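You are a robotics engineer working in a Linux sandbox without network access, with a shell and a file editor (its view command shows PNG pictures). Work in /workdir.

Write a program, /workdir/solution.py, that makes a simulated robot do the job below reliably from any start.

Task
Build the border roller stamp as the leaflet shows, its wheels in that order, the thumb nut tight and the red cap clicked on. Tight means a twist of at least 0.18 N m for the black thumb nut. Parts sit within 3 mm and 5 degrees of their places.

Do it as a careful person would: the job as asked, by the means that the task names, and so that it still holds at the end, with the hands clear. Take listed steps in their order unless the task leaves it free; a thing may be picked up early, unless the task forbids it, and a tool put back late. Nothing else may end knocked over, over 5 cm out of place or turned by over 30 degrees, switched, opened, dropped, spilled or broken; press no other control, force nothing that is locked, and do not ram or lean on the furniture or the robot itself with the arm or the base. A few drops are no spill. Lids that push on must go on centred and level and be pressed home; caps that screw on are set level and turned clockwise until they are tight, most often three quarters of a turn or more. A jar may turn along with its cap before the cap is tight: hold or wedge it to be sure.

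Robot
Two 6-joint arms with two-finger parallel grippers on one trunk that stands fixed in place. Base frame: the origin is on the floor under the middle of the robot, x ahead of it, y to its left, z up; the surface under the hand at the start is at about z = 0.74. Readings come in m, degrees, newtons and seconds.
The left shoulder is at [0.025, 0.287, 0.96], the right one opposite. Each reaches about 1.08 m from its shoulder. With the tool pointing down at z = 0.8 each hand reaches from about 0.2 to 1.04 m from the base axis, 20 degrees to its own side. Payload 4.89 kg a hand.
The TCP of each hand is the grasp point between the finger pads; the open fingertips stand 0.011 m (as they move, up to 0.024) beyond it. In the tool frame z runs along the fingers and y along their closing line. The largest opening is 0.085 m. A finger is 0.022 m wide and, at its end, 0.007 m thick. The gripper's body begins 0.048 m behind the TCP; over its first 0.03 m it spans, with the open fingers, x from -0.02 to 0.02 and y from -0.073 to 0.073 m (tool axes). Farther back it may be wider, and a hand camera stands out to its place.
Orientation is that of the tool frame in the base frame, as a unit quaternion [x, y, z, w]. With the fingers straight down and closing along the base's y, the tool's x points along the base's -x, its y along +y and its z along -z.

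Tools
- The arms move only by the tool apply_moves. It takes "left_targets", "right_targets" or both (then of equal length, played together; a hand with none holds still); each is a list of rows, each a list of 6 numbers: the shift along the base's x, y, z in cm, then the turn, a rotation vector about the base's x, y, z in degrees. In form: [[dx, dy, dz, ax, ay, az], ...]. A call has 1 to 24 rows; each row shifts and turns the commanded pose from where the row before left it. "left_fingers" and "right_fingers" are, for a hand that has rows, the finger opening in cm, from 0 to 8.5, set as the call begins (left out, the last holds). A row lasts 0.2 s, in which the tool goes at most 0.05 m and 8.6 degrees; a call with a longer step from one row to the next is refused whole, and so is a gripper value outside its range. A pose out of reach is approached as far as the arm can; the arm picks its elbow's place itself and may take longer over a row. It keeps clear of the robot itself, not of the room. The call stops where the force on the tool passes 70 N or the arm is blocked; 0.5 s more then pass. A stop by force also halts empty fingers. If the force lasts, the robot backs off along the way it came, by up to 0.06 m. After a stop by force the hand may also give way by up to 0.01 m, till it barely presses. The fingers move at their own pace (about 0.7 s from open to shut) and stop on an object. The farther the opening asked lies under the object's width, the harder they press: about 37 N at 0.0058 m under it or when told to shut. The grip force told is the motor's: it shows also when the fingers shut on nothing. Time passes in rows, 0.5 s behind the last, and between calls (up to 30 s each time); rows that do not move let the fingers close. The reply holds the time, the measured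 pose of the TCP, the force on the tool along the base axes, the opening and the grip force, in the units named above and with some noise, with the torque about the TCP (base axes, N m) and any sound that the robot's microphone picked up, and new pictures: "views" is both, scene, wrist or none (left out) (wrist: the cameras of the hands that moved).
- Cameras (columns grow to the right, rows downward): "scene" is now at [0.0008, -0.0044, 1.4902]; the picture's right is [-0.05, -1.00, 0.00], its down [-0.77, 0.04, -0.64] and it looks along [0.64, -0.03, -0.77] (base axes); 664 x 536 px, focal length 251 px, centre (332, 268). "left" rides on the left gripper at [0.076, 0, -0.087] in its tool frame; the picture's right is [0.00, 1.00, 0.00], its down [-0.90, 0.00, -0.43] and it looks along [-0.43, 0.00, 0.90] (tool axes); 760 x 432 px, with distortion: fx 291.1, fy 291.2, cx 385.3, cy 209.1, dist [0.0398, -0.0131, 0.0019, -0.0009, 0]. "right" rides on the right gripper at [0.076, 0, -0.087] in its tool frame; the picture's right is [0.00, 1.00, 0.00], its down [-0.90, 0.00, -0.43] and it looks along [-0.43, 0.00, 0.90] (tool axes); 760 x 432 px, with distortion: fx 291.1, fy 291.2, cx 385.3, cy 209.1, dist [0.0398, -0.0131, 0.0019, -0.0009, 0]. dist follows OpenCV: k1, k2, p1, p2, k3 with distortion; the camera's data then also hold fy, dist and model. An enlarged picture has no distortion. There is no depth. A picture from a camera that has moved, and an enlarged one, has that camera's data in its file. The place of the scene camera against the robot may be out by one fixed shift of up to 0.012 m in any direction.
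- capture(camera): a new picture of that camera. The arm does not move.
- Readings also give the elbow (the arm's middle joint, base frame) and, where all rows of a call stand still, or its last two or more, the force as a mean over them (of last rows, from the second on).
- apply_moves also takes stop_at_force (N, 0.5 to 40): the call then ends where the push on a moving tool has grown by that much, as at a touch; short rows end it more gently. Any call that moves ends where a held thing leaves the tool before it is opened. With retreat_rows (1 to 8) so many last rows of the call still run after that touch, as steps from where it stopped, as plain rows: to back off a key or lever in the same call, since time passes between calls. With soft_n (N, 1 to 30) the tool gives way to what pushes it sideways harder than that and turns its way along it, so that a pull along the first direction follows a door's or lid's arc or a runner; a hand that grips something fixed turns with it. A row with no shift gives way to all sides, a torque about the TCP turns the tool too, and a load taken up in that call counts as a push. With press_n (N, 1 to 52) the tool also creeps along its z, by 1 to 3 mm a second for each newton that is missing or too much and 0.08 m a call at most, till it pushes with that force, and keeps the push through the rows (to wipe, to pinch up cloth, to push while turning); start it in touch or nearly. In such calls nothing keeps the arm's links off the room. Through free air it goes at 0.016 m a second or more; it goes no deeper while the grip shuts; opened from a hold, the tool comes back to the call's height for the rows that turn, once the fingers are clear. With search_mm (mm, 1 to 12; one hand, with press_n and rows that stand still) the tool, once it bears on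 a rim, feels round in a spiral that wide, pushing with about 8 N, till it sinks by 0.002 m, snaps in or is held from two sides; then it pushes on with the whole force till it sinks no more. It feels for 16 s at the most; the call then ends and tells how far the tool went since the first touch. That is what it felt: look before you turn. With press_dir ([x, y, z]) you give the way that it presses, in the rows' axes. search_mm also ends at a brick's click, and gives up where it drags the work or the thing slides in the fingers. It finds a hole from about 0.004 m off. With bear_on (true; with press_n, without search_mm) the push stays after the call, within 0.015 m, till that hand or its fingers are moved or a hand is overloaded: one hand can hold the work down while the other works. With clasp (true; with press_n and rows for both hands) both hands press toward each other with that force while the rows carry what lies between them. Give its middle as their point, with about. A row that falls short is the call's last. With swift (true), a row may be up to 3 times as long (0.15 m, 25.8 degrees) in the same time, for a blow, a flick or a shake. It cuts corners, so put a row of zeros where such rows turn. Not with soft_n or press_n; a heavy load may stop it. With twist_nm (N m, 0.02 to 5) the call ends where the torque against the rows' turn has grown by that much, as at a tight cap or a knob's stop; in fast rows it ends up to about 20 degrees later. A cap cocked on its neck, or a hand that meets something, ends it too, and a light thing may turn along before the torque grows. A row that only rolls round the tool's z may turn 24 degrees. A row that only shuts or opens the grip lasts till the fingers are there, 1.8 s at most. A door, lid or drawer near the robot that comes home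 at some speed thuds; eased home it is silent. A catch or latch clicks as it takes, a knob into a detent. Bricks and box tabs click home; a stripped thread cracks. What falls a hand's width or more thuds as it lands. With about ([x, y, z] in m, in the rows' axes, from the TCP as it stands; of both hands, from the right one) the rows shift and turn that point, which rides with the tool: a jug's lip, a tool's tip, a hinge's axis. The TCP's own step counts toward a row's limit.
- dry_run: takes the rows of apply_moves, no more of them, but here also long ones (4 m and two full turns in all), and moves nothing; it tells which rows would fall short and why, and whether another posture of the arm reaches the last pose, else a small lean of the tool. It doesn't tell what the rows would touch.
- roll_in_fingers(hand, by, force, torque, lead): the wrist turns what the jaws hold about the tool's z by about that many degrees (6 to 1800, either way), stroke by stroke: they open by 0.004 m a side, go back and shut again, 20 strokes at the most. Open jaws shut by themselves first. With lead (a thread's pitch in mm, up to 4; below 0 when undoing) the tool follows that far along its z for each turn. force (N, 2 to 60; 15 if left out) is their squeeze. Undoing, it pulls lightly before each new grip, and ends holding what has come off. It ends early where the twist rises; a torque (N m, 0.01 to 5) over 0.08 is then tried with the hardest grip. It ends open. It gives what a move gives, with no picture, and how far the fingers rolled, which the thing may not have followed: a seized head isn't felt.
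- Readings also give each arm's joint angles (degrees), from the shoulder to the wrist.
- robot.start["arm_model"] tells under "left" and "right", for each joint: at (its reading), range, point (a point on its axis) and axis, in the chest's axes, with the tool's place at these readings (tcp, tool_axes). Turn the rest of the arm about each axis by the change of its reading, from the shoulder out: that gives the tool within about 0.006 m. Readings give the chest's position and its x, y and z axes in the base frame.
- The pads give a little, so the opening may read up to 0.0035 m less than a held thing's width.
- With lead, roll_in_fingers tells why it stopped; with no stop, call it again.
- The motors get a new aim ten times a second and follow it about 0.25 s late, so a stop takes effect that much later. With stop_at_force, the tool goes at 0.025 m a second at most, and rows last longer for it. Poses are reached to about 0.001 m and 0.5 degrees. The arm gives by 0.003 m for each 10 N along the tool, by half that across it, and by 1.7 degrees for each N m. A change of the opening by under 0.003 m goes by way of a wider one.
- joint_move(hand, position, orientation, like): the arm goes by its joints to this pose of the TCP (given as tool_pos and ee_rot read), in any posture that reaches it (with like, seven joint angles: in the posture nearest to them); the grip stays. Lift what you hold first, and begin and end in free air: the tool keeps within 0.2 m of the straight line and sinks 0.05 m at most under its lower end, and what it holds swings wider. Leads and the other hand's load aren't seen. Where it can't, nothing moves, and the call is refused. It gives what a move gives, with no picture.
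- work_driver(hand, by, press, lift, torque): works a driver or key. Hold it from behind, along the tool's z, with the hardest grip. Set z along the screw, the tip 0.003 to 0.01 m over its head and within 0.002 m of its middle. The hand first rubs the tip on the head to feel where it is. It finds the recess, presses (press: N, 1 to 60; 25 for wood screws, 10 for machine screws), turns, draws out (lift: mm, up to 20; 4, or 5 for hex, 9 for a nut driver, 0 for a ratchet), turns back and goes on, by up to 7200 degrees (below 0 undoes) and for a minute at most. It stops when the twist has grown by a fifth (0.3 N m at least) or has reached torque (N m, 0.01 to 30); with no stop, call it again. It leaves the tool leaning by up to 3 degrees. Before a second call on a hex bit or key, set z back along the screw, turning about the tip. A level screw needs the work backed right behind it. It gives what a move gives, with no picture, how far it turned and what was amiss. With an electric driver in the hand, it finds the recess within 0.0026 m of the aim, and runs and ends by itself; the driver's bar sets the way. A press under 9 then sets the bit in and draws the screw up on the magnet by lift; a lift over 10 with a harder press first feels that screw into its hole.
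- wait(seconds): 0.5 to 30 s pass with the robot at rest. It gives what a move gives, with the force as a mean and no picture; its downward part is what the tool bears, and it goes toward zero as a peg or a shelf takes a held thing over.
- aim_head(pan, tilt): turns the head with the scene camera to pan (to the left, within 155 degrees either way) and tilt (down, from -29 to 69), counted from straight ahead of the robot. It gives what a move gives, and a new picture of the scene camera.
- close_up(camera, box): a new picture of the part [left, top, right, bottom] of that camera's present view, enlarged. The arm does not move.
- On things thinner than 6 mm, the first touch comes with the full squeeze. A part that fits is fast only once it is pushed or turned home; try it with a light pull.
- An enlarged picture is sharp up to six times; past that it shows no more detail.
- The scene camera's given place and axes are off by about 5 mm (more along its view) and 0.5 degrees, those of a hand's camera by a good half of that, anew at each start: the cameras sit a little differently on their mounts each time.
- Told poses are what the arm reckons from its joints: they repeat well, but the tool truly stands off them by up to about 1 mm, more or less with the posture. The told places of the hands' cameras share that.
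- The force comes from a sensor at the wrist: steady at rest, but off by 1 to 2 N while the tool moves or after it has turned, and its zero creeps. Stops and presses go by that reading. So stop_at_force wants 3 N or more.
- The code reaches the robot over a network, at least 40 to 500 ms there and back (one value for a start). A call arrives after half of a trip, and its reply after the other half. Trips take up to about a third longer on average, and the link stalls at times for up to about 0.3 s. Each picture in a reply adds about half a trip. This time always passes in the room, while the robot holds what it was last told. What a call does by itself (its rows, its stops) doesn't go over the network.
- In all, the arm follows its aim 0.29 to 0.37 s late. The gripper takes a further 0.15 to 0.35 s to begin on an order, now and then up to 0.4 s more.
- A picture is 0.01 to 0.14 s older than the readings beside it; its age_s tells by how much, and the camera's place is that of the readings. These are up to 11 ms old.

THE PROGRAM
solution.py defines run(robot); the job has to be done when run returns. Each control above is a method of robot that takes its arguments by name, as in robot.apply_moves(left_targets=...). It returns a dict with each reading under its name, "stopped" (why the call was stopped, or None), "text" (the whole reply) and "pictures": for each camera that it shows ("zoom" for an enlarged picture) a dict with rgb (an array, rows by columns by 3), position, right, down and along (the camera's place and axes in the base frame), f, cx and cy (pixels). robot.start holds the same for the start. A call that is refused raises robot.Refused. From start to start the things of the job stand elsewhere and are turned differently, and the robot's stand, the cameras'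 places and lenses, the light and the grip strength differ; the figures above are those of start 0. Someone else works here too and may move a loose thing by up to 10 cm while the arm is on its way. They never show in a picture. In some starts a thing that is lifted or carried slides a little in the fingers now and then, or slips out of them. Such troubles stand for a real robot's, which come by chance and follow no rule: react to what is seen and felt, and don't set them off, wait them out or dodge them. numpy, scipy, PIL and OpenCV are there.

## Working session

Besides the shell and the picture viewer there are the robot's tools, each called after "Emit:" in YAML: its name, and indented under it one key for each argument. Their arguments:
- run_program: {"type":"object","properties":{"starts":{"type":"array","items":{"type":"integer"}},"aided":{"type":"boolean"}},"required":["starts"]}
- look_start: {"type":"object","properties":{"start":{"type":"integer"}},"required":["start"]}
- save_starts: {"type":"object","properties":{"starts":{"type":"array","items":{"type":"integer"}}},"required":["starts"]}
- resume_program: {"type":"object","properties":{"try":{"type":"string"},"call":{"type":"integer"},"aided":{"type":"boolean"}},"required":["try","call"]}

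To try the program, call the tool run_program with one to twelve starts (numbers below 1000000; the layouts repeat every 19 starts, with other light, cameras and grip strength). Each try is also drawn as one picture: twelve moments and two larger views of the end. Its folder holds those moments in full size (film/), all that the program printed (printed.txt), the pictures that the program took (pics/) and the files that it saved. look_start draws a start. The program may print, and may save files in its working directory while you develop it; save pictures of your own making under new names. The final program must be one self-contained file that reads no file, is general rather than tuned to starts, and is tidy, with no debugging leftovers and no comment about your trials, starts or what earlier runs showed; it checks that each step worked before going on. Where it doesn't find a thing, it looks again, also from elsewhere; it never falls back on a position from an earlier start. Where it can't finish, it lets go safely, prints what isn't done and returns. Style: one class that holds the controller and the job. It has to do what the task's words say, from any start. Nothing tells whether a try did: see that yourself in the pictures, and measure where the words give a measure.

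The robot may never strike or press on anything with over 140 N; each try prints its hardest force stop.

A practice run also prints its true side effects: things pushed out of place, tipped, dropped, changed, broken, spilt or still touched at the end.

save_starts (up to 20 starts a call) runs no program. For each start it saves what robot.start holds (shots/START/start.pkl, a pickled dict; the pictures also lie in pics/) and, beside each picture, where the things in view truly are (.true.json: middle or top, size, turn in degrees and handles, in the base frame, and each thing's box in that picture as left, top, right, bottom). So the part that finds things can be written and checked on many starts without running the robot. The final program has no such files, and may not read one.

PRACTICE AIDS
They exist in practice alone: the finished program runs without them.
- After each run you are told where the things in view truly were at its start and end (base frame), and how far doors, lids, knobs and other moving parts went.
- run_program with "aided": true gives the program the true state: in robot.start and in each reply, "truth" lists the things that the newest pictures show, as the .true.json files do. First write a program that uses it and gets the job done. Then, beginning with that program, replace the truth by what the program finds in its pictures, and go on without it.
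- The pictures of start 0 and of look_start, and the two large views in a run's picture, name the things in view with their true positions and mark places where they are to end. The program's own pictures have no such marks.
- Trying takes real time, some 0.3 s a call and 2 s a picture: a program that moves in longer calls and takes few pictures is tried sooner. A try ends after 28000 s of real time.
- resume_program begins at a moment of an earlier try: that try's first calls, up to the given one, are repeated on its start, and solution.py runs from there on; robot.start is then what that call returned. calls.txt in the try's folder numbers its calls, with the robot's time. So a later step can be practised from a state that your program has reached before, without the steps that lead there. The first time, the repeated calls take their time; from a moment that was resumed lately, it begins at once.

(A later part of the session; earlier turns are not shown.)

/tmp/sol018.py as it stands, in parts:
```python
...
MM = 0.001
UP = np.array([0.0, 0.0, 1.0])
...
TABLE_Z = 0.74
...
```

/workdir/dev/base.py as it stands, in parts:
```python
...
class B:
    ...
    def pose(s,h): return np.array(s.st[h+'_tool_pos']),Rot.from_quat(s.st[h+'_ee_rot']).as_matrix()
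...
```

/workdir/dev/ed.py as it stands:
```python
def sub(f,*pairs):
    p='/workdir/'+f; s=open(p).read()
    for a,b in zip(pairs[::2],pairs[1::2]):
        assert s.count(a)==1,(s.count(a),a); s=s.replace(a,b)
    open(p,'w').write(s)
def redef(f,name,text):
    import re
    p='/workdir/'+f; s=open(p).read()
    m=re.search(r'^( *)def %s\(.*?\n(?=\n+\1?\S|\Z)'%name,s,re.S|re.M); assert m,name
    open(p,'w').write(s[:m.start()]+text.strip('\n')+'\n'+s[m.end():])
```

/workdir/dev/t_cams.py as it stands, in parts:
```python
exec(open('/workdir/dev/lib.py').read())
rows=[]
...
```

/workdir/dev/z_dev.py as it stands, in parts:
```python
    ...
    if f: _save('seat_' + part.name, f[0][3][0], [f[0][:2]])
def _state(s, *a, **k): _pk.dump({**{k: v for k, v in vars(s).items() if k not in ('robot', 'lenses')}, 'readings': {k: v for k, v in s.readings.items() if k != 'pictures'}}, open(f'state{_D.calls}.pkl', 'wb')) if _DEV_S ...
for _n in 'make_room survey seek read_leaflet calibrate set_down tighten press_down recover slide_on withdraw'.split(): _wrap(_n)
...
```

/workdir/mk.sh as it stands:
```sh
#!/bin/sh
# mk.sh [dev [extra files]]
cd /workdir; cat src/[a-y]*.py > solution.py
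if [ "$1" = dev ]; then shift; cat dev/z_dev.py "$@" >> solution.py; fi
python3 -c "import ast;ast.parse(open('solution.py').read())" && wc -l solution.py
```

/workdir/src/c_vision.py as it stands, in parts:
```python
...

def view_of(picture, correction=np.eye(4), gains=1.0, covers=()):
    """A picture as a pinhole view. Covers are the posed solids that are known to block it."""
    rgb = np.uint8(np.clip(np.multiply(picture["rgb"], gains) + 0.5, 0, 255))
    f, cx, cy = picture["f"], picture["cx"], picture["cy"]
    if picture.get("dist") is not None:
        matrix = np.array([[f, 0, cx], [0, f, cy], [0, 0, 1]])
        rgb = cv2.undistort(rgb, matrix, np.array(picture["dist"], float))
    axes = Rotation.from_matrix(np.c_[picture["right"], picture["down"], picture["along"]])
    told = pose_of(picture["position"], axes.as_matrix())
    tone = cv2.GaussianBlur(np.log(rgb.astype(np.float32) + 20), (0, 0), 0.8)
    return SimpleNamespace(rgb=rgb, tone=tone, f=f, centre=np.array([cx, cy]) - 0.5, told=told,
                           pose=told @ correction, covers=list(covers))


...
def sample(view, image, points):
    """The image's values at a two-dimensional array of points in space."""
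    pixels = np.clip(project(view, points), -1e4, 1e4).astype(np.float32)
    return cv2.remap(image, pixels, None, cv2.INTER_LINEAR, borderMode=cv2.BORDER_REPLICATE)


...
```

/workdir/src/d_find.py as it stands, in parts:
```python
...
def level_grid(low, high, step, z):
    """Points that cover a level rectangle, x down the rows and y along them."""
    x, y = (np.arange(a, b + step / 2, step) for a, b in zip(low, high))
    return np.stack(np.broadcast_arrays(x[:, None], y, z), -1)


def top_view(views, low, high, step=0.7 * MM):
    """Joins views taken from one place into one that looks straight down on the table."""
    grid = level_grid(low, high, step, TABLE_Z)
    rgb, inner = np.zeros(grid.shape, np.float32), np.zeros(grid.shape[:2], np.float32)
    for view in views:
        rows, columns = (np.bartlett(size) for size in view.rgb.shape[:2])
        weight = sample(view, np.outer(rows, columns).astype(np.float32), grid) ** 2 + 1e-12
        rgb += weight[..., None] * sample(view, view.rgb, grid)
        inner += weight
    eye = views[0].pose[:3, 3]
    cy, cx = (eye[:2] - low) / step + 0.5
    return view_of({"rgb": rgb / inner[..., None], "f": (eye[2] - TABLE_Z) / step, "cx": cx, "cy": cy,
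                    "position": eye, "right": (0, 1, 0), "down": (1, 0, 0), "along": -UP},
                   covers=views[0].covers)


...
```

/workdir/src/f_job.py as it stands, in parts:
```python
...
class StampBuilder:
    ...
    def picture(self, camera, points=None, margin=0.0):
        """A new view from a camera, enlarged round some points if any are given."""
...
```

View /workdir/pics/m.png

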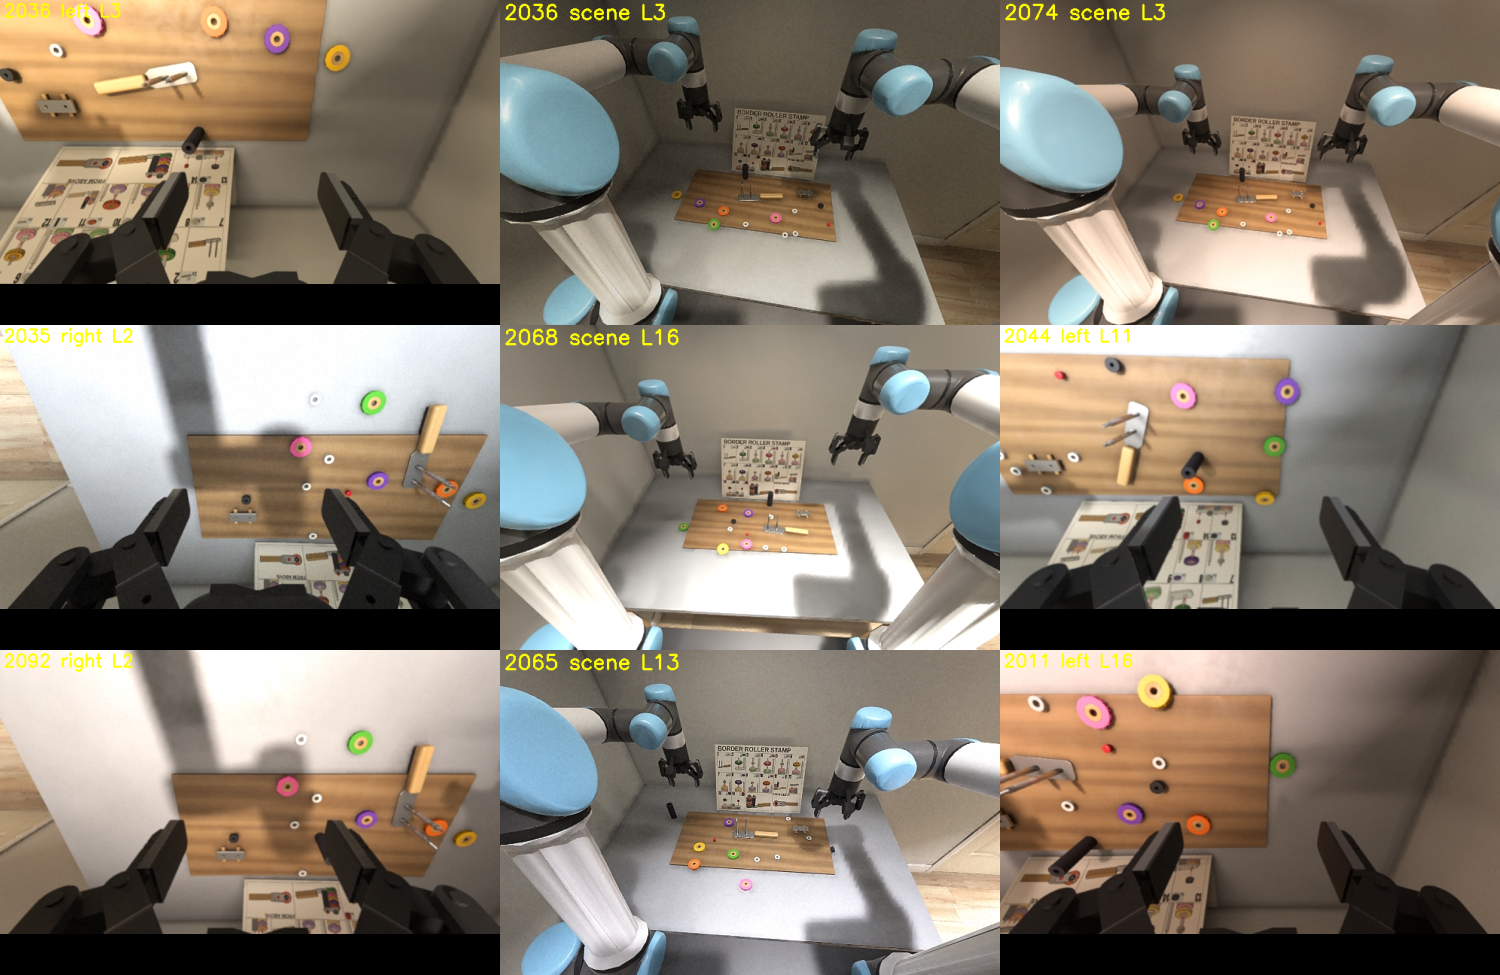

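```bash
cd /workdir && sed -i "s/if k not in ('robot', 'lenses')/if k not in ('robot', 'lenses', 'troubles')/" dev/z_dev.py && ./mk.sh dev
```

```text
1856 solution.py
```

Emit:
run_program:
  starts: [813798,2036,2035,2068,2044,2092,2065,2058,2022,2029,2088,2051]
  aided: true

```text
start 813798: the program ran to its end; ended at 1061 s after 406 calls; force stops 0; side effects: none; picture: runs/024_start813798/film.png
truly, at the start (base frame, m): roller stamp frame middle [0.557, 0.004, 0.802], turned 2.0 degrees; green stamp wheel middle [0.742, 0.208, 0.754], turned -113.0 degrees; white spacer ring middle [0.633, -0.301, 0.753], turned -20.0 degrees; pink stamp wheel middle [0.491, 0.085, 0.753], turned -47.0 degrees; white spacer ring middle [0.678, -0.146, 0.753], turned 5.0 degrees; yellow stamp wheel middle [0.759, 0.024, 0.754], turned 53.0 degrees; white spacer ring middle [0.587, -0.374, 0.753], turned -39.0 degrees; purple stamp wheel middle [0.505, 0.22, 0.754], turned 15.0 degrees; white spacer ring middle [0.621, -0.158, 0.753], turned 86.0 degrees; orange stamp wheel middle [0.583, 0.209, 0.754], turned -57.0 degrees; black ink roller middle [0.646, 0.074, 0.79], turned -21.0 degrees; steel bridge plate middle [0.72, -0.286, 0.759], turned -91.0 degrees; black thumb nut middle [0.782, 0.102, 0.756], turned -106.0 degrees; red axle cap middle [0.58, -0.32, 0.754], turned -15.0 degrees; roller project board middle [0.652, -0.07, 0.748], turned -91.0 degrees; roller stamp leaflet middle [0.939, -0.069, 0.873], turned -89.0 degrees
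truly, at the end (base frame, m): roller stamp frame middle [0.627, -0.026, 0.802], turned -2.0 degrees; green stamp wheel middle [0.545, -0.023, 0.759], turned -115.0 degrees; pink stamp wheel middle [0.545, -0.022, 0.777], turned -28.0 degrees; yellow stamp wheel middle [0.545, -0.022, 0.794], turned 52.0 degrees; purple stamp wheel middle [0.546, -0.022, 0.812], turned 14.0 degrees; orange stamp wheel middle [0.545, -0.023, 0.83], turned -58.0 degrees; black ink roller middle [0.585, -0.025, 0.795], turned -23.0 degrees; steel bridge plate middle [0.565, -0.023, 0.84], turned -3.0 degrees; black thumb nut middle [0.545, -0.023, 0.849], turned 147.0 degrees; red axle cap middle [0.585, -0.024, 0.848], turned -17.0 degrees
Trying again: the spacer has moved.
The stamp is built and the thumb nut is tight. The cap clicked on.

start 2036: the program did not end by itself; ended at 99 s after 54 calls; force stops 0; side effects: none; picture: runs/024_start2036/film.png
truly, at the start (base frame, m): roller stamp frame middle [0.624, 0.073, 0.802], turned -81.0 degrees; green stamp wheel middle [0.447, 0.244, 0.753], turned -15.0 degrees; white spacer ring middle [0.57, -0.086, 0.753], turned -136.0 degrees; pink stamp wheel middle [0.52, -0.007, 0.754], turned -61.0 degrees; white spacer ring middle [0.446, -0.051, 0.75], turned -97.0 degrees; yellow stamp wheel middle [0.583, 0.463, 0.745], turned 160.0 degrees; white spacer ring middle [0.468, 0.114, 0.753], turned 172.0 degrees; purple stamp wheel middle [0.548, 0.338, 0.754], turned -130.0 degrees; white spacer ring middle [0.456, -0.092, 0.753], turned -110.0 degrees; orange stamp wheel middle [0.52, 0.221, 0.754], turned 8.0 degrees; black ink roller middle [0.745, 0.163, 0.79], turned 125.0 degrees; steel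 bridge plate middle [0.68, -0.13, 0.759], turned -90.0 degrees; black thumb nut middle [0.615, -0.199, 0.756], turned 161.0 degrees; red axle cap middle [0.522, -0.229, 0.754], turned 61.0 degrees; roller project board middle [0.61, 0.085, 0.748], turned -90.0 degrees; roller stamp leaflet middle [0.884, 0.034, 0.873], turned -91.0 degrees
truly, at the end (base frame, m): roller stamp frame middle [0.624, 0.073, 0.802], turned -81.0 degrees; green stamp wheel middle [0.447, 0.244, 0.753], turned -15.0 degrees; white spacer ring middle [0.57, -0.086, 0.753], turned -136.0 degrees; pink stamp wheel middle [0.52, -0.007, 0.754], turned -61.0 degrees; white spacer ring middle [0.446, -0.051, 0.75], turned -97.0 degrees; yellow stamp wheel middle [0.583, 0.463, 0.745], turned 160.0 degrees; white spacer ring middle [0.468, 0.114, 0.753], turned 172.0 degrees; purple stamp wheel middle [0.548, 0.338, 0.754], turned -130.0 degrees; white spacer ring middle [0.456, -0.092, 0.753], turned -110.0 degrees; orange stamp wheel middle [0.52, 0.221, 0.754], turned 8.0 degrees; black ink roller middle [0.745, 0.163, 0.79], turned 125.0 degrees; steel bridge plate middle [0.68, -0.13, 0.759], turned -90.0 degrees; black thumb nut middle [0.615, -0.199, 0.756], turned 161.0 degrees; red axle cap middle [0.522, -0.229, 0.754], turned 61.0 degrees

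start 2035: the program ran to its end; ended at 1029 s after 423 calls; force stops 0; side effects: none; picture: runs/024_start2035/film.png
truly, at the start (base frame, m): roller stamp frame middle [0.635, 0.137, 0.802], turned -175.0 degrees; green stamp wheel middle [0.53, 0.003, 0.745], turned -155.0 degrees; white spacer ring middle [0.522, -0.12, 0.744], turned -66.0 degrees; pink stamp wheel middle [0.626, -0.142, 0.754], turned -65.0 degrees; white spacer ring middle [0.733, -0.116, 0.753], turned 34.0 degrees; yellow stamp wheel middle [0.779, 0.331, 0.745], turned -20.0 degrees; white spacer ring middle [0.657, -0.071, 0.753], turned 6.0 degrees; purple stamp wheel middle [0.716, 0.058, 0.754], turned -101.0 degrees; white spacer ring middle [0.902, -0.078, 0.753], turned -156.0 degrees; orange stamp wheel middle [0.738, 0.232, 0.754], turned -180.0 degrees; black ink roller middle [0.775, -0.045, 0.79], turned -157.0 degrees; steel bridge plate middle [0.83, -0.28, 0.759], turned -90.0 degrees; black thumb nut middle [0.773, -0.27, 0.756], turned -142.0 degrees; red axle cap middle [0.753, -0.006, 0.754], turned -173.0 degrees; roller project board middle [0.76, -0.065, 0.748], turned -90.0 degrees
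truly, at the end (base frame, m): roller stamp frame middle [0.636, 0.136, 0.802], turned 86.0 degrees; green stamp wheel middle [0.631, 0.055, 0.759], turned -159.0 degrees; pink stamp wheel middle [0.631, 0.055, 0.777], turned 22.0 degrees; yellow stamp wheel middle [0.631, 0.055, 0.794], turned 65.0 degrees; purple stamp wheel middle [0.631, 0.055, 0.812], turned -14.0 degrees; orange stamp wheel middle [0.631, 0.055, 0.83], turned -93.0 degrees; black ink roller middle [0.634, 0.094, 0.795], turned -160.0 degrees; steel bridge plate middle [0.632, 0.075, 0.84], turned -94.0 degrees; black thumb nut middle [0.631, 0.055, 0.849], turned -157.0 degrees; red axle cap middle [0.634, 0.095, 0.848], turned -175.0 degrees
Trying again: the fingers missed the spacer.
Trying again: the spacer is not where it was seen.
The stamp is built and the thumb nut is tight. The cap clicked on.

start 2068: the program did not end by itself; ended at 119 s after 54 calls; force stops 0; side effects: none; picture: runs/024_start2068/film.png
truly, at the start (base frame, m): roller stamp frame middle [0.616, -0.135, 0.802], turned -97.0 degrees; green stamp wheel middle [0.619, 0.351, 0.745], turned 105.0 degrees; white spacer ring middle [0.611, 0.125, 0.753], turned -97.0 degrees; pink stamp wheel middle [0.527, 0.042, 0.754], turned 106.0 degrees; white spacer ring middle [0.7, -0.07, 0.753], turned 85.0 degrees; yellow stamp wheel middle [0.497, 0.143, 0.753], turned 155.0 degrees; white spacer ring middle [0.514, -0.042, 0.753], turned 108.0 degrees; purple stamp wheel middle [0.72, 0.045, 0.754], turned 86.0 degrees; white spacer ring middle [0.509, -0.122, 0.753], turned 22.0 degrees; orange stamp wheel middle [0.748, 0.179, 0.754], turned -56.0 degrees; black ink roller middle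 [0.793, -0.064, 0.79], turned 69.0 degrees; steel bridge plate middle [0.73, -0.23, 0.759], turned -90.0 degrees; black thumb nut middle [0.658, 0.113, 0.756], turned -26.0 degrees; red axle cap middle [0.585, 0.043, 0.754], turned -17.0 degrees; roller project board middle [0.66, -0.015, 0.748], turned -90.0 degrees
truly, at the end (base frame, m): roller stamp frame middle [0.616, -0.135, 0.802], turned -97.0 degrees; green stamp wheel middle [0.619, 0.351, 0.745], turned 105.0 degrees; white spacer ring middle [0.611, 0.125, 0.753], turned -97.0 degrees; pink stamp wheel middle [0.527, 0.042, 0.754], turned 106.0 degrees; white spacer ring middle [0.7, -0.07, 0.753], turned 85.0 degrees; yellow stamp wheel middle [0.497, 0.143, 0.753], turned 155.0 degrees; white spacer ring middle [0.514, -0.042, 0.753], turned 108.0 degrees; purple stamp wheel middle [0.72, 0.045, 0.754], turned 86.0 degrees; white spacer ring middle [0.509, -0.122, 0.753], turned 22.0 degrees; orange stamp wheel middle [0.748, 0.179, 0.754], turned -56.0 degrees; black ink roller middle [0.793, -0.064, 0.79], turned 69.0 degrees; steel bridge plate middle [0.73, -0.23, 0.759], turned -90.0 degrees; black thumb nut middle [0.658, 0.113, 0.756], turned -26.0 degrees; red axle cap middle [0.585, 0.043, 0.754], turned -17.0 degrees

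start 2044: the program ran to its end; ended at 974 s after 357 calls; force stops 0; side effects: none; picture: runs/024_start2044/film.png
truly, at the start (base frame, m): roller stamp frame middle [0.629, 0.032, 0.802], turned -23.0 degrees; green stamp wheel middle [0.626, 0.357, 0.754], turned -170.0 degrees; white spacer ring middle [0.654, -0.105, 0.753], turned 11.0 degrees; pink stamp wheel middle [0.517, 0.167, 0.754], turned -168.0 degrees; white spacer ring middle [0.648, -0.27, 0.753], turned 27.0 degrees; yellow stamp wheel middle [0.773, 0.34, 0.753], turned -111.0 degrees; white spacer ring middle [0.745, -0.206, 0.753], turned -137.0 degrees; purple stamp wheel middle [0.508, 0.377, 0.754], turned 37.0 degrees; white spacer ring middle [0.69, -0.253, 0.753], turned -88.0 degrees; orange stamp wheel middle [0.73, 0.159, 0.754], turned -77.0 degrees; black ink roller middle [0.656, 0.178, 0.79], turned 165.0 degrees; steel bridge plate middle [0.673, -0.178, 0.759], turned -91.0 degrees; black thumb nut middle [0.463, 0.046, 0.756], turned 112.0 degrees; red axle cap middle [0.482, -0.062, 0.754], turned -1.0 degrees; roller project board middle [0.606, 0.037, 0.748], turned -91.0 degrees
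truly, at the end (base frame, m): roller stamp frame middle [0.629, 0.033, 0.802], turned -24.0 degrees; green stamp wheel middle [0.555, 0.067, 0.759], turned 164.0 degrees; pink stamp wheel middle [0.555, 0.066, 0.777], turned 166.0 degrees; yellow stamp wheel middle [0.555, 0.067, 0.794], turned -122.0 degrees; purple stamp wheel middle [0.555, 0.067, 0.812], turned 14.0 degrees; orange stamp wheel middle [0.556, 0.067, 0.83], turned -101.0 degrees; black ink roller middle [0.591, 0.05, 0.795], turned 171.0 degrees; steel bridge plate middle [0.574, 0.058, 0.84], turned -24.0 degrees; black thumb nut middle [0.555, 0.067, 0.849], turned 85.0 degrees; red axle cap middle [0.592, 0.05, 0.848], turned 95.0 degrees
The stamp is built and the thumb nut is tight. The cap clicked on.

start 2092: the program ran to its end; ended at 946 s after 390 calls; force stops 0; side effects: none; picture: runs/024_start2092/film.png
truly, at the start (base frame, m): roller stamp frame middle [0.635, 0.137, 0.802], turned -175.0 degrees; green stamp wheel middle [0.53, 0.003, 0.745], turned -155.0 degrees; white spacer ring middle [0.522, -0.12, 0.744], turned -66.0 degrees; pink stamp wheel middle [0.626, -0.142, 0.754], turned -65.0 degrees; white spacer ring middle [0.733, -0.116, 0.753], turned 34.0 degrees; yellow stamp wheel middle [0.779, 0.331, 0.745], turned -20.0 degrees; white spacer ring middle [0.657, -0.071, 0.753], turned 6.0 degrees; purple stamp wheel middle [0.716, 0.058, 0.754], turned -101.0 degrees; white spacer ring middle [0.902, -0.078, 0.753], turned -156.0 degrees; orange stamp wheel middle [0.738, 0.232, 0.754], turned -180.0 degrees; black ink roller middle [0.775, -0.045, 0.79], turned -157.0 degrees; steel bridge plate middle [0.83, -0.28, 0.759], turned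 -90.0 degrees; black thumb nut middle [0.773, -0.27, 0.756], turned -142.0 degrees; roller project board middle [0.76, -0.065, 0.748], turned -90.0 degrees
truly, at the end (base frame, m): roller stamp frame middle [0.651, 0.085, 0.802], turned -112.0 degrees; green stamp wheel middle [0.682, 0.161, 0.759], turned -163.0 degrees; pink stamp wheel middle [0.682, 0.16, 0.777], turned 5.0 degrees; yellow stamp wheel middle [0.682, 0.16, 0.794], turned -10.0 degrees; purple stamp wheel middle [0.682, 0.16, 0.812], turned -106.0 degrees; orange stamp wheel middle [0.682, 0.16, 0.83], turned -112.0 degrees; black ink roller middle [0.667, 0.124, 0.795], turned -163.0 degrees; steel bridge plate middle [0.674, 0.142, 0.84], turned -112.0 degrees; black thumb nut middle [0.682, 0.161, 0.849], turned -171.0 degrees; red axle cap middle [0.667, 0.123, 0.848], turned -179.0 degrees
Trying again: the yellow wheel has moved.
The stamp is built and the thumb nut is tight. The cap clicked on.

start 2065: the program ran to its end; ended at 765 s after 370 calls; force stops 0; side effects: none; picture: runs/024_start2065/film.png
truly, at the start (base frame, m): roller stamp frame middle [0.631, 0.028, 0.802], turned -91.0 degrees; green stamp wheel middle [0.514, 0.115, 0.754], turned -134.0 degrees; white spacer ring middle [0.512, -0.072, 0.753], turned 73.0 degrees; pink stamp wheel middle [0.379, 0.05, 0.745], turned 16.0 degrees; white spacer ring middle [0.628, -0.215, 0.753], turned -109.0 degrees; yellow stamp wheel middle [0.541, 0.266, 0.754], turned -43.0 degrees; white spacer ring middle [0.745, -0.127, 0.753], turned 101.0 degrees; purple stamp wheel middle [0.7, 0.157, 0.754], turned -167.0 degrees; white spacer ring middle [0.494, 0.013, 0.753], turned -38.0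 degrees; orange stamp wheel middle [0.452, 0.268, 0.754], turned 132.0 degrees; black ink roller middle [0.732, 0.438, 0.781], turned -165.0 degrees; steel bridge plate middle [0.68, -0.18, 0.759], turned -90.0 degrees; black thumb nut middle [0.572, -0.312, 0.752], turned -137.0 degrees; red axle cap middle [0.587, 0.208, 0.754], turned -172.0 degrees; roller project board middle [0.61, 0.035, 0.748], turned -90.0 degrees; roller stamp leaflet middle [0.892, 0.023, 0.873], turned -89.0 degrees
truly, at the end (base frame, m): roller stamp frame middle [0.622, 0.021, 0.802], turned -97.0 degrees; green stamp wheel middle [0.631, 0.102, 0.759], turned -51.0 degrees; pink stamp wheel middle [0.632, 0.102, 0.777], turned 9.0 degrees; yellow stamp wheel middle [0.632, 0.102, 0.794], turned -49.0 degrees; purple stamp wheel middle [0.632, 0.102, 0.812], turned -83.0 degrees; orange stamp wheel middle [0.631, 0.102, 0.83], turned 127.0 degrees; black ink roller middle [0.626, 0.062, 0.795], turned -172.0 degrees; steel bridge plate middle [0.63, 0.082, 0.84], turned -97.0 degrees; black thumb nut middle [0.632, 0.102, 0.849], turned 124.0 degrees; red axle cap middle [0.627, 0.062, 0.848], turned -174.0 degrees
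Trying again: the nut must be gripped anew.
The stamp is built and the thumb nut is tight. The cap clicked on.

start 2058: the program ran to its end; ended at 919 s after 414 calls; force stops 0; side effects: none; picture: runs/024_start2058/film.png
truly, at the start (base frame, m): roller stamp frame middle [0.664, -0.037, 0.802], turned 46.0 degrees; green stamp wheel middle [0.747, 0.291, 0.754], turned -117.0 degrees; white spacer ring middle [0.527, -0.167, 0.744], turned 108.0 degrees; pink stamp wheel middle [0.895, 0.0, 0.754], turned 72.0 degrees; white spacer ring middle [0.769, -0.306, 0.753], turned -103.0 degrees; yellow stamp wheel middle [0.769, 0.212, 0.754], turned -76.0 degrees; white spacer ring middle [0.91, -0.243, 0.753], turned 41.0 degrees; purple stamp wheel middle [0.937, 0.269, 0.75], turned -92.0 degrees; white spacer ring middle [0.625, -0.167, 0.753], turned -120.0 degrees; orange stamp wheel middle [0.596, 0.142, 0.753], turned -90.0 degrees; black ink roller middle [0.822, 0.105, 0.79], turned 18.0 degrees; steel bridge plate middle [0.83, -0.23, 0.759], turned -90.0 degrees; black thumb nut middle [0.845, -0.311, 0.756], turned 112.0 degrees; roller project board middle [0.76, -0.015, 0.748], turned -90.0 degrees
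truly, at the end (base frame, m): roller stamp frame middle [0.676, -0.023, 0.802], turned 59.0 degrees; green stamp wheel middle [0.634, -0.093, 0.759], turned -56.0 degrees; pink stamp wheel middle [0.634, -0.092, 0.777], turned 100.0 degrees; yellow stamp wheel middle [0.634, -0.092, 0.794], turned -17.0 degrees; purple stamp wheel middle [0.634, -0.092, 0.812], turned -21.0 degrees; orange stamp wheel middle [0.634, -0.092, 0.83], turned -6.0 degrees; black ink roller middle [0.655, -0.058, 0.795], turned 17.0 degrees; steel bridge plate middle [0.644, -0.075, 0.84], turned -121.0 degrees; black thumb nut middle [0.634, -0.092, 0.849], turned 75.0 degrees; red axle cap middle [0.655, -0.058, 0.848], turned -73.0 degrees
Trying again: the roller is not home.
Trying again: the red cap must be gripped anew.
The stamp is built and the thumb nut is tight. The cap clicked on.

start 2022: the program ran to its end; ended at 1135 s after 411 calls; force stops 0; side effects: none; picture: runs/024_start2022/film.png
truly, at the start (base frame, m): roller stamp frame middle [0.628, 0.039, 0.802], turned 94.0 degrees; green stamp wheel middle [0.803, 0.105, 0.754], turned 33.0 degrees; white spacer ring middle [0.568, -0.295, 0.753], turned 177.0 degrees; pink stamp wheel middle [0.649, -0.147, 0.754], turned 96.0 degrees; white spacer ring middle [0.541, 0.024, 0.749], turned -179.0 degrees; yellow stamp wheel middle [0.47, 0.235, 0.745], turned -144.0 degrees; white spacer ring middle [0.497, -0.228, 0.744], turned 116.0 degrees; purple stamp wheel middle [0.601, 0.309, 0.754], turned -73.0 degrees; white spacer ring middle [0.5, -0.003, 0.744], turned 86.0 degrees; orange stamp wheel middle [0.807, 0.009, 0.754], turned 69.0 degrees; black ink roller middle [0.742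, -0.058, 0.79], turned 70.0 degrees; steel bridge plate middle [0.78, -0.23, 0.759], turned -90.0 degrees; black thumb nut middle [0.983, 0.236, 0.747], turned -31.0 degrees; red axle cap middle [0.735, 0.078, 0.754], turned 7.0 degrees; roller project board middle [0.71, -0.015, 0.748], turned -90.0 degrees
truly, at the end (base frame, m): roller stamp frame middle [0.628, 0.042, 0.802], turned 94.0 degrees; green stamp wheel middle [0.634, -0.039, 0.759], turned -52.0 degrees; pink stamp wheel middle [0.634, -0.039, 0.777], turned 117.0 degrees; yellow stamp wheel middle [0.634, -0.039, 0.794], turned -100.0 degrees; purple stamp wheel middle [0.634, -0.039, 0.812], turned -155.0 degrees; orange stamp wheel middle [0.634, -0.04, 0.83], turned 73.0 degrees; black ink roller middle [0.631, 0.0, 0.795], turned 75.0 degrees; steel bridge plate middle [0.633, -0.02, 0.84], turned -86.0 degrees; black thumb nut middle [0.634, -0.04, 0.849], turned -157.0 degrees; red axle cap middle [0.631, 0.0, 0.848], turned 13.0 degrees
Trying again: the yellow wheel has moved.
Trying again: the nut must be gripped anew.
The stamp is built and the thumb nut is tight. The cap clicked on.

start 2029: the program ran to its end; ended at 1098 s after 396 calls; force stops 0; side effects: none; picture: runs/024_start2029/film.png
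truly, at the start (base frame, m): roller stamp frame middle [0.72, 0.008, 0.802], turned 119.0 degrees; green stamp wheel middle [0.805, 0.323, 0.754], turned 33.0 degrees; white spacer ring middle [0.746, -0.341, 0.753], turned -160.0 degrees; pink stamp wheel middle [0.977, 0.286, 0.745], turned 22.0 degrees; white spacer ring middle [0.594, -0.179, 0.75], turned 148.0 degrees; yellow stamp wheel middle [0.676, 0.211, 0.754], turned 167.0 degrees; white spacer ring middle [0.824, -0.293, 0.753], turned 103.0 degrees; purple stamp wheel middle [0.611, 0.033, 0.754], turned -89.0 degrees; white spacer ring middle [0.851, -0.062, 0.753], turned -77.0 degrees; orange stamp wheel middle [0.606, 0.3, 0.754], turned -54.0 degrees; black ink roller middle [0.486, 0.078, 0.781], turned -123.0 degrees; steel bridge plate middle [0.83, -0.23, 0.759], turned -90.0 degrees; black thumb nut middle [0.887, -0.257, 0.756], turned 177.0 degrees; red axle cap middle [0.835, 0.079, 0.754], turned -117.0 degrees; roller project board middle [0.76, -0.015, 0.748], turned -90.0 degrees
truly, at the end (base frame, m): roller stamp frame middle [0.731, 0.01, 0.802], turned 115.0 degrees; green stamp wheel middle [0.766, -0.064, 0.759], turned -31.0 degrees; pink stamp wheel middle [0.766, -0.064, 0.777], turned -27.0 degrees; yellow stamp wheel middle [0.766, -0.064, 0.794], turned 104.0 degrees; purple stamp wheel middle [0.767, -0.064, 0.812], turned -91.0 degrees; orange stamp wheel middle [0.766, -0.064, 0.83], turned -57.0 degrees; black ink roller middle [0.749, -0.028, 0.795], turned -128.0 degrees; steel bridge plate middle [0.758, -0.046, 0.84], turned -64.0 degrees; black thumb nut middle [0.766, -0.064, 0.849], turned 136.0 degrees; red axle cap middle [0.749, -0.028, 0.848],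 turned -100.0 degrees
Trying again: the red cap must be gripped anew.
Trying again: the red cap slipped out of the fingers.
The stamp is built and the thumb nut is tight. The cap clicked on.

start 2088: the program ran to its end; ended at 1093 s after 400 calls; force stops 0; side effects: none; picture: runs/024_start2088/film.png
truly, at the start (base frame, m): roller stamp frame middle [0.624, 0.041, 0.802], turned -139.0 degrees; green stamp wheel middle [0.664, 0.304, 0.754], turned 164.0 degrees; white spacer ring middle [0.496, -0.28, 0.75], turned -100.0 degrees; pink stamp wheel middle [0.795, 0.239, 0.754], turned -77.0 degrees; white spacer ring middle [0.613, -0.277, 0.753], turned 7.0 degrees; yellow stamp wheel middle [0.649, 0.385, 0.745], turned 53.0 degrees; white spacer ring middle [0.489, -0.213, 0.751], turned -87.0 degrees; purple stamp wheel middle [0.376, 0.015, 0.745], turned -56.0 degrees; white spacer ring middle [0.61, -0.149, 0.753], turned 89.0 degrees; orange stamp wheel middle [0.444, -0.081, 0.745], turned -50.0 degrees; black ink roller middle [0.806, 0.316, 0.79], turned 157.0 degrees; steel bridge plate middle [0.73, -0.23, 0.759], turned -90.0 degrees; black thumb nut middle [0.674, 0.166, 0.756], turned -1.0 degrees; red axle cap middle [0.534, -0.065, 0.754], turned -47.0 degrees; roller project board middle [0.66, -0.015, 0.748], turned -90.0 degrees; roller stamp leaflet middle [0.94, -0.047, 0.873], turned -91.0 degrees
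truly, at the end (base frame, m): roller stamp frame middle [0.626, 0.042, 0.802], turned -141.0 degrees; green stamp wheel middle [0.689, 0.093, 0.759], turned -156.0 degrees; pink stamp wheel middle [0.689, 0.094, 0.777], turned -67.0 degrees; yellow stamp wheel middle [0.689, 0.093, 0.794], turned 92.0 degrees; purple stamp wheel middle [0.689, 0.094, 0.812], turned 29.0 degrees; orange stamp wheel middle [0.688, 0.094, 0.83], turned -55.0 degrees; black ink roller middle [0.658, 0.068, 0.795], turned -163.0 degrees; steel bridge plate middle [0.674, 0.081, 0.84], turned -141.0 degrees; black thumb nut middle [0.689, 0.093, 0.849], turned 35.0 degrees; red axle cap middle [0.658, 0.068, 0.848], turned -53.0 degrees
Trying again: the spacer must be gripped anew.
The stamp is built and the thumb nut is tight. The cap clicked on.

start 2051: the program ran to its end; ended at 885 s after 369 calls; force stops 0; side effects: none; picture: runs/024_start2051/film.png
truly, at the start (base frame, m): roller stamp frame middle [0.665, 0.07, 0.802], turned 162.0 degrees; green stamp wheel middle [0.758, 0.413, 0.745], turned 80.0 degrees; white spacer ring middle [0.501, 0.071, 0.753], turned -123.0 degrees; pink stamp wheel middle [0.765, 0.244, 0.754], turned -4.0 degrees; white spacer ring middle [0.52, -0.095, 0.753], turned -93.0 degrees; yellow stamp wheel middle [0.523, 0.371, 0.754], turned 60.0 degrees; white spacer ring middle [0.766, -0.261, 0.753], turned -159.0 degrees; purple stamp wheel middle [0.64, 0.449, 0.745], turned -123.0 degrees; white spacer ring middle [0.803, -0.182, 0.753], turned -42.0 degrees; orange stamp wheel middle [0.654, 0.258, 0.754], turned 89.0 degrees; black ink roller middle [0.584, -0.033, 0.79], turned 3.0 degrees; steel bridge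 plate middle [0.73, -0.18, 0.759], turned -90.0 degrees; black thumb nut middle [0.794, -0.136, 0.756], turned -32.0 degrees; red axle cap middle [0.686, -0.191, 0.754], turned 12.0 degrees; roller project board middle [0.66, 0.035, 0.748], turned -90.0 degrees
truly, at the end (base frame, m): roller stamp frame middle [0.665, 0.064, 0.802], turned 163.0 degrees; green stamp wheel middle [0.743, 0.041, 0.759], turned 125.0 degrees; pink stamp wheel middle [0.743, 0.041, 0.777], turned -10.0 degrees; yellow stamp wheel middle [0.743, 0.041, 0.794], turned 40.0 degrees; purple stamp wheel middle [0.743, 0.041, 0.812], turned -129.0 degrees; orange stamp wheel middle [0.743, 0.041, 0.83], turned 69.0 degrees; black ink roller middle [0.704, 0.052, 0.795], turned 2.0 degrees; steel bridge plate middle [0.724, 0.046, 0.84], turned -16.0 degrees; black thumb nut middle [0.743, 0.041, 0.849], turned -56.0 degrees; red axle cap middle [0.704, 0.053, 0.848], turned 44.0 degrees
The stamp is built and the thumb nut is tight. The cap clicked on.
```

```bash
cd /workdir; for s in 2036 2068; do d=runs/024_start$s; echo == $s; ls -la --time-style=full-iso $d | head -20; cat $d/printed.txt; cat $d/dev.txt | cut -c1-170 | tail -30; tail -5 $d/calls.txt; ls -la --time-style=full-iso $d/pics | tail -4; done
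```

```text
== 2036
total 1744
drwxr-xr-x   4 agent agent    4096 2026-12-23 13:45:57.423416569 +0000 .
drwxr-xr-x 103 agent agent    4096 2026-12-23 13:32:23.619382244 +0000 ..
-rw-r--r--   1 agent agent    1062 1970-01-01 00:00:00.000000000 +0000 calls.txt
-rw-r--r--   1 agent agent    1465 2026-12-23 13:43:56.815411482 +0000 dev.txt
drwxr-xr-x   2 agent agent    4096 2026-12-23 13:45:56.863416545 +0000 film
-rw-r--r--   1 agent agent 1227229 1970-01-01 00:00:00.000000000 +0000 film.png
drwxr-xr-x   2 agent agent    4096 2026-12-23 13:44:01.679411687 +0000 pics
-rw-r--r--   1 agent agent       0 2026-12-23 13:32:21.922035968 +0000 printed.txt
-rw-r--r--   1 agent agent   98258 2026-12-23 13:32:21.488440588 +0000 solution.py
-rw-r--r--   1 agent agent  432657 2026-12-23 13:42:05.867406802 +0000 v010_scan.jpg
   5.2 #2    read_leaflet
   5.2 #4    survey
   5.2 #10    scan scene
   5.2 #10      frame at [633.  64. 802.] tilt 0.0 yaw -80.6 ERR [ 9.3 -9.4  0.1] tt 0
   5.2 #10      green wheel at [454. 235. 753.] tilt 20.7 ERR [ 7.3 -8.5  0.1] tt 20
   5.2 #10      spacer at [572. -94. 753.] tilt 0.0 ERR [ 1.7 -8.4 -0. ] tt 0
   5.2 #10      pink wheel at [522. -16. 754.] tilt 0.0 ERR [ 2.3 -8.7 -0. ] tt 0
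   5.2 #10      spacer at [472. 105. 753.] tilt 0.0 ERR [ 3.7 -9.1 -0. ] tt 0
   5.2 #10      yellow wheel at [588. 451. 747.] tilt 4.5 ERR [  4.6 -12.    1.8] tt 0
   5.2 #10      spacer at [ 458. -100.  753.] tilt 0.0 ERR [ 2.1 -7.7 -0. ] tt 0
   5.2 #10      purple wheel at [553. 327. 754.] tilt 0.0 ERR [  4.7 -10.6  -0. ] tt 0
   5.2 #10      spacer at [448. -59. 751.] tilt 44.7 ERR [ 2.3 -8.1  0.6] tt 43
   5.2 #10      orange wheel at [526. 212. 754.] tilt 0.0 ERR [ 5.7 -9.5 -0. ] tt 0
   5.2 #10      roller at [751. 153. 790.] tilt 0.0 ERR [  6.2 -10.   -0. ] tt 0
   5.2 #10      bridge at [ 688. -140.  751.] tilt 0.0 ERR [  7.6 -10.1  -7.5] tt 0
   5.2 #10      nut at [ 616. -207.  756.] tilt 0.0 ERR [ 0.6 -7.6 -0. ] tt 0
   5.2 #10      red cap at [ 519. -234.  758.] tilt 52.8 ERR [-2.6 -5.2  3.8] tt 0
   5.2 #10   calibrate left
  59.8 #24    cal 7 [ 0.52 -3.24 -3.73] [-0.19 -0.15 -0.15] miss 0.45
  59.8 #24   calibrate right
  87.2 #39    cal 7 [3.79 0.62 0.56] [-0.21  0.14 -0.15] miss 0.26
  87.2 #39   align_head
  95.2 #48    survey
50 98.5 s close_up
51 98.7 s close_up
52 98.8 s close_up
53 99.0 s close_up
54 99.1 s close_up
-rw-r--r-- 1 agent agent    200 1970-01-01 00:00:00.000000000 +0000 063_zoom.json
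-rw-r--r-- 1 agent agent 551146 1970-01-01 00:00:00.000000000 +0000 063_zoom.png
-rw-r--r-- 1 agent agent    200 1970-01-01 00:00:00.000000000 +0000 064_zoom.json
-rw-r--r-- 1 agent agent 520361 1970-01-01 00:00:00.000000000 +0000 064_zoom.png
== 2068
total 1692
drwxr-xr-x   4 agent agent    4096 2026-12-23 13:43:56.415411465 +0000 .
drwxr-xr-x 103 agent agent    4096 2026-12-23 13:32:23.619382244 +0000 ..
-rw-r--r--   1 agent agent    1081 1970-01-01 00:00:00.000000000 +0000 calls.txt
-rw-r--r--   1 agent agent    1507 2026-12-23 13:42:12.623407087 +0000 dev.txt
drwxr-xr-x   2 agent agent    4096 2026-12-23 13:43:55.835411441 +0000 film
-rw-r--r--   1 agent agent 1267804 1970-01-01 00:00:00.000000000 +0000 film.png
drwxr-xr-x   2 agent agent    4096 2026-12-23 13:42:07.747445423 +0000 pics
-rw-r--r--   1 agent agent       0 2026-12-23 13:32:23.123382223 +0000 printed.txt
-rw-r--r--   1 agent agent   98258 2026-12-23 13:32:22.699382205 +0000 solution.py
-rw-r--r--   1 agent agent  338318 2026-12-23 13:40:24.383402522 +0000 v010_scan.jpg
   5.6 #2    read_leaflet
   5.6 #4    survey
   5.6 #10    scan scene
   5.6 #10      frame at [ 622. -137.  802.] tilt 0.0 yaw -96.7 ERR [ 6.1 -1.9  0.1] tt 0
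   5.6 #10      green wheel at [633. 354. 745.] tilt 0.0 ERR [13.8  2.7  0. ] tt 0
   5.6 #10      spacer at [520. -43. 753.] tilt 0.0 ERR [ 6.2 -1.   0. ] tt 0
   5.6 #10      pink wheel at [532.  41. 754.] tilt 0.0 ERR [ 4.8 -0.7  0. ] tt 0
   5.6 #10      spacer at [620. 125. 753.] tilt 0.0 ERR [ 8.9 -0.3  0. ] tt 0
   5.6 #10      yellow wheel at [504. 143. 752.] tilt 18.2 ERR [ 7.   0.3 -0.8] tt 20
   5.6 #10      spacer at [ 514. -123.  753.] tilt 0.0 ERR [ 5.  -1.2  0. ] tt 0
   5.6 #10      purple wheel at [728.  44. 754.] tilt 0.0 ERR [ 7.9 -1.5  0. ] tt 0
   5.6 #10      spacer None
   5.6 #10      orange wheel at [754. 177. 754.] tilt 0.0 ERR [ 5.6 -1.6  0. ] tt 0
   5.6 #10      roller at [804. -67. 790.] tilt 0.0 ERR [10.6 -2.9  0. ] tt 0
   5.6 #10      bridge at [ 744. -235.  753.] tilt 2.2 ERR [13.7 -5.3 -6.3] tt 0
   5.6 #10      nut at [669. 113. 756.] tilt 0.0 ERR [10.5 -0.3  0. ] tt 0
   5.6 #10      red cap at [595.  42. 755.] tilt 0.0 ERR [10.  -0.5  0.5] tt 0
   5.6 #10   recover frame
   5.6 #10   calibrate left
  68.6 #24    cal 7 [ 0.52  1.33 -5.87] [ 0.16  0.06 -0.04] miss 0.23
  68.6 #24   recover frame
  68.6 #24   calibrate right
 101.7 #39    cal 7 [ 0.28 -2.97 -3.35] [-0.22 -0.14 -0.08] miss 0.32
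 101.7 #39   recover frame
 101.7 #39   align_head
 111.1 #48    survey
 111.1 #54     scan scene
50 116.6 s close_up
51 117.2 s close_up
52 117.7 s close_up
53 118.3 s close_up
54 118.9 s close_up
-rw-r--r-- 1 agent agent    197 1970-01-01 00:00:00.000000000 +0000 064_zoom.json
-rw-r--r-- 1 agent agent 438518 1970-01-01 00:00:00.000000000 +0000 064_zoom.png
-rw-r--r-- 1 agent agent    197 1970-01-01 00:00:00.000000000 +0000 065_zoom.json
-rw-r--r-- 1 agent agent 375226 1970-01-01 00:00:00.000000000 +0000 065_zoom.png
```

```bash
cd /workdir && cat > /tmp/e2.py <<'E'
import sys; sys.path.insert(0,'/workdir/dev')
from ed import *
sub('src/c_vision.py','gains=1.0,','gains=np.ones(3),',
'''np.uint8(np.clip(np.multiply(picture["rgb"], gains) + 0.5, 0, 255))''','''cv2.transform(np.ascontiguousarray(picture["rgb"], np.uint8), np.diag(gains))''')
redef('src/d_find.py','top_view','''
def blend(views, grid):
    """The colours at a grid of points, with each view counting the most in its middle."""
    rgb, total = 0.0, 0.0
    for view in views:
        rows, columns = (np.bartlett(size) for size in view.rgb.shape[:2])
        weight = sample(view, np.float32(np.outer(rows, columns)), grid)[..., None] ** 2 + 1e-12
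        rgb, total = rgb + weight * sample(view, view.rgb, grid), total + weight
    return np.uint8(np.rint(rgb / total))


def top_view(views, low, high, step=0.7 * MM):
    """Joins views taken from one place into one that looks straight down on the table."""
    strips = [blend(views, strip) for strip in np.array_split(level_grid(low, high, step, TABLE_Z), 16)]
    eye = views[0].pose[:3, 3]
    cy, cx = (eye[:2] - low) / step + 0.5
    return view_of({"rgb": np.vstack(strips), "f": (eye[2] - TABLE_Z) / step, "cx": cx, "cy": cy,
                    "position": eye, "right": (0, 1, 0), "down": (1, 0, 0), "along": -UP})
''')
sub('src/c_vision.py',''', covers=()):
    """A picture as a pinhole view. Covers are the posed solids that are known to block it."""''','''):
    """A picture as a pinhole view. Its covers are the posed solids that are known to block it."""''','covers=list(covers))','covers=[])')
E
python3 /tmp/e2.py && ./mk.sh && python3 /tmp/t7.py
```

```text
1756 solution.py
import 95 MB peak 94 now
init 122 MB peak 122 now
tiles 160 MB peak 161 now
(536, 664, 3)
top 222 MB peak 213 now
(1222, 1658, 3)
scan 67 s 222 MB peak 219 now
frame (array([571.09,  -3.65, 802.1 ]), np.float64(0.0))
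green wheel (array([757.74, 200.67, 754.  ]), np.float64(0.0))
spacer (array([ 600.06, -383.62,  753.  ]), np.float64(0.0))
pink wheel (array([502.98,  77.69, 752.75]), np.float64(19.7))
spacer (array([ 635.19, -166.01,  753.  ]), np.float64(0.0))
yellow wheel (array([775.27,  15.77, 754.  ]), np.float64(0.0))
spacer (array([ 692.98, -154.84,  753.  ]), np.float64(0.0))
purple wheel (array([516.51, 212.09, 754.  ]), np.float64(0.0))
spacer (array([ 646.58, -310.08,  753.  ]), np.float64(0.0))
orange wheel (array([597.38, 201.76, 754.  ]), np.float64(0.0))
roller (array([663.47,  67.03, 790.  ]), np.float64(0.0))
bridge (array([ 743.01, -298.82,  752.75]), np.float64(2.5))
nut (array([799.03,  93.91, 756.  ]), np.float64(0.0))
red cap (array([ 593.02, -328.78,  755.95]), np.float64(90.2))
```

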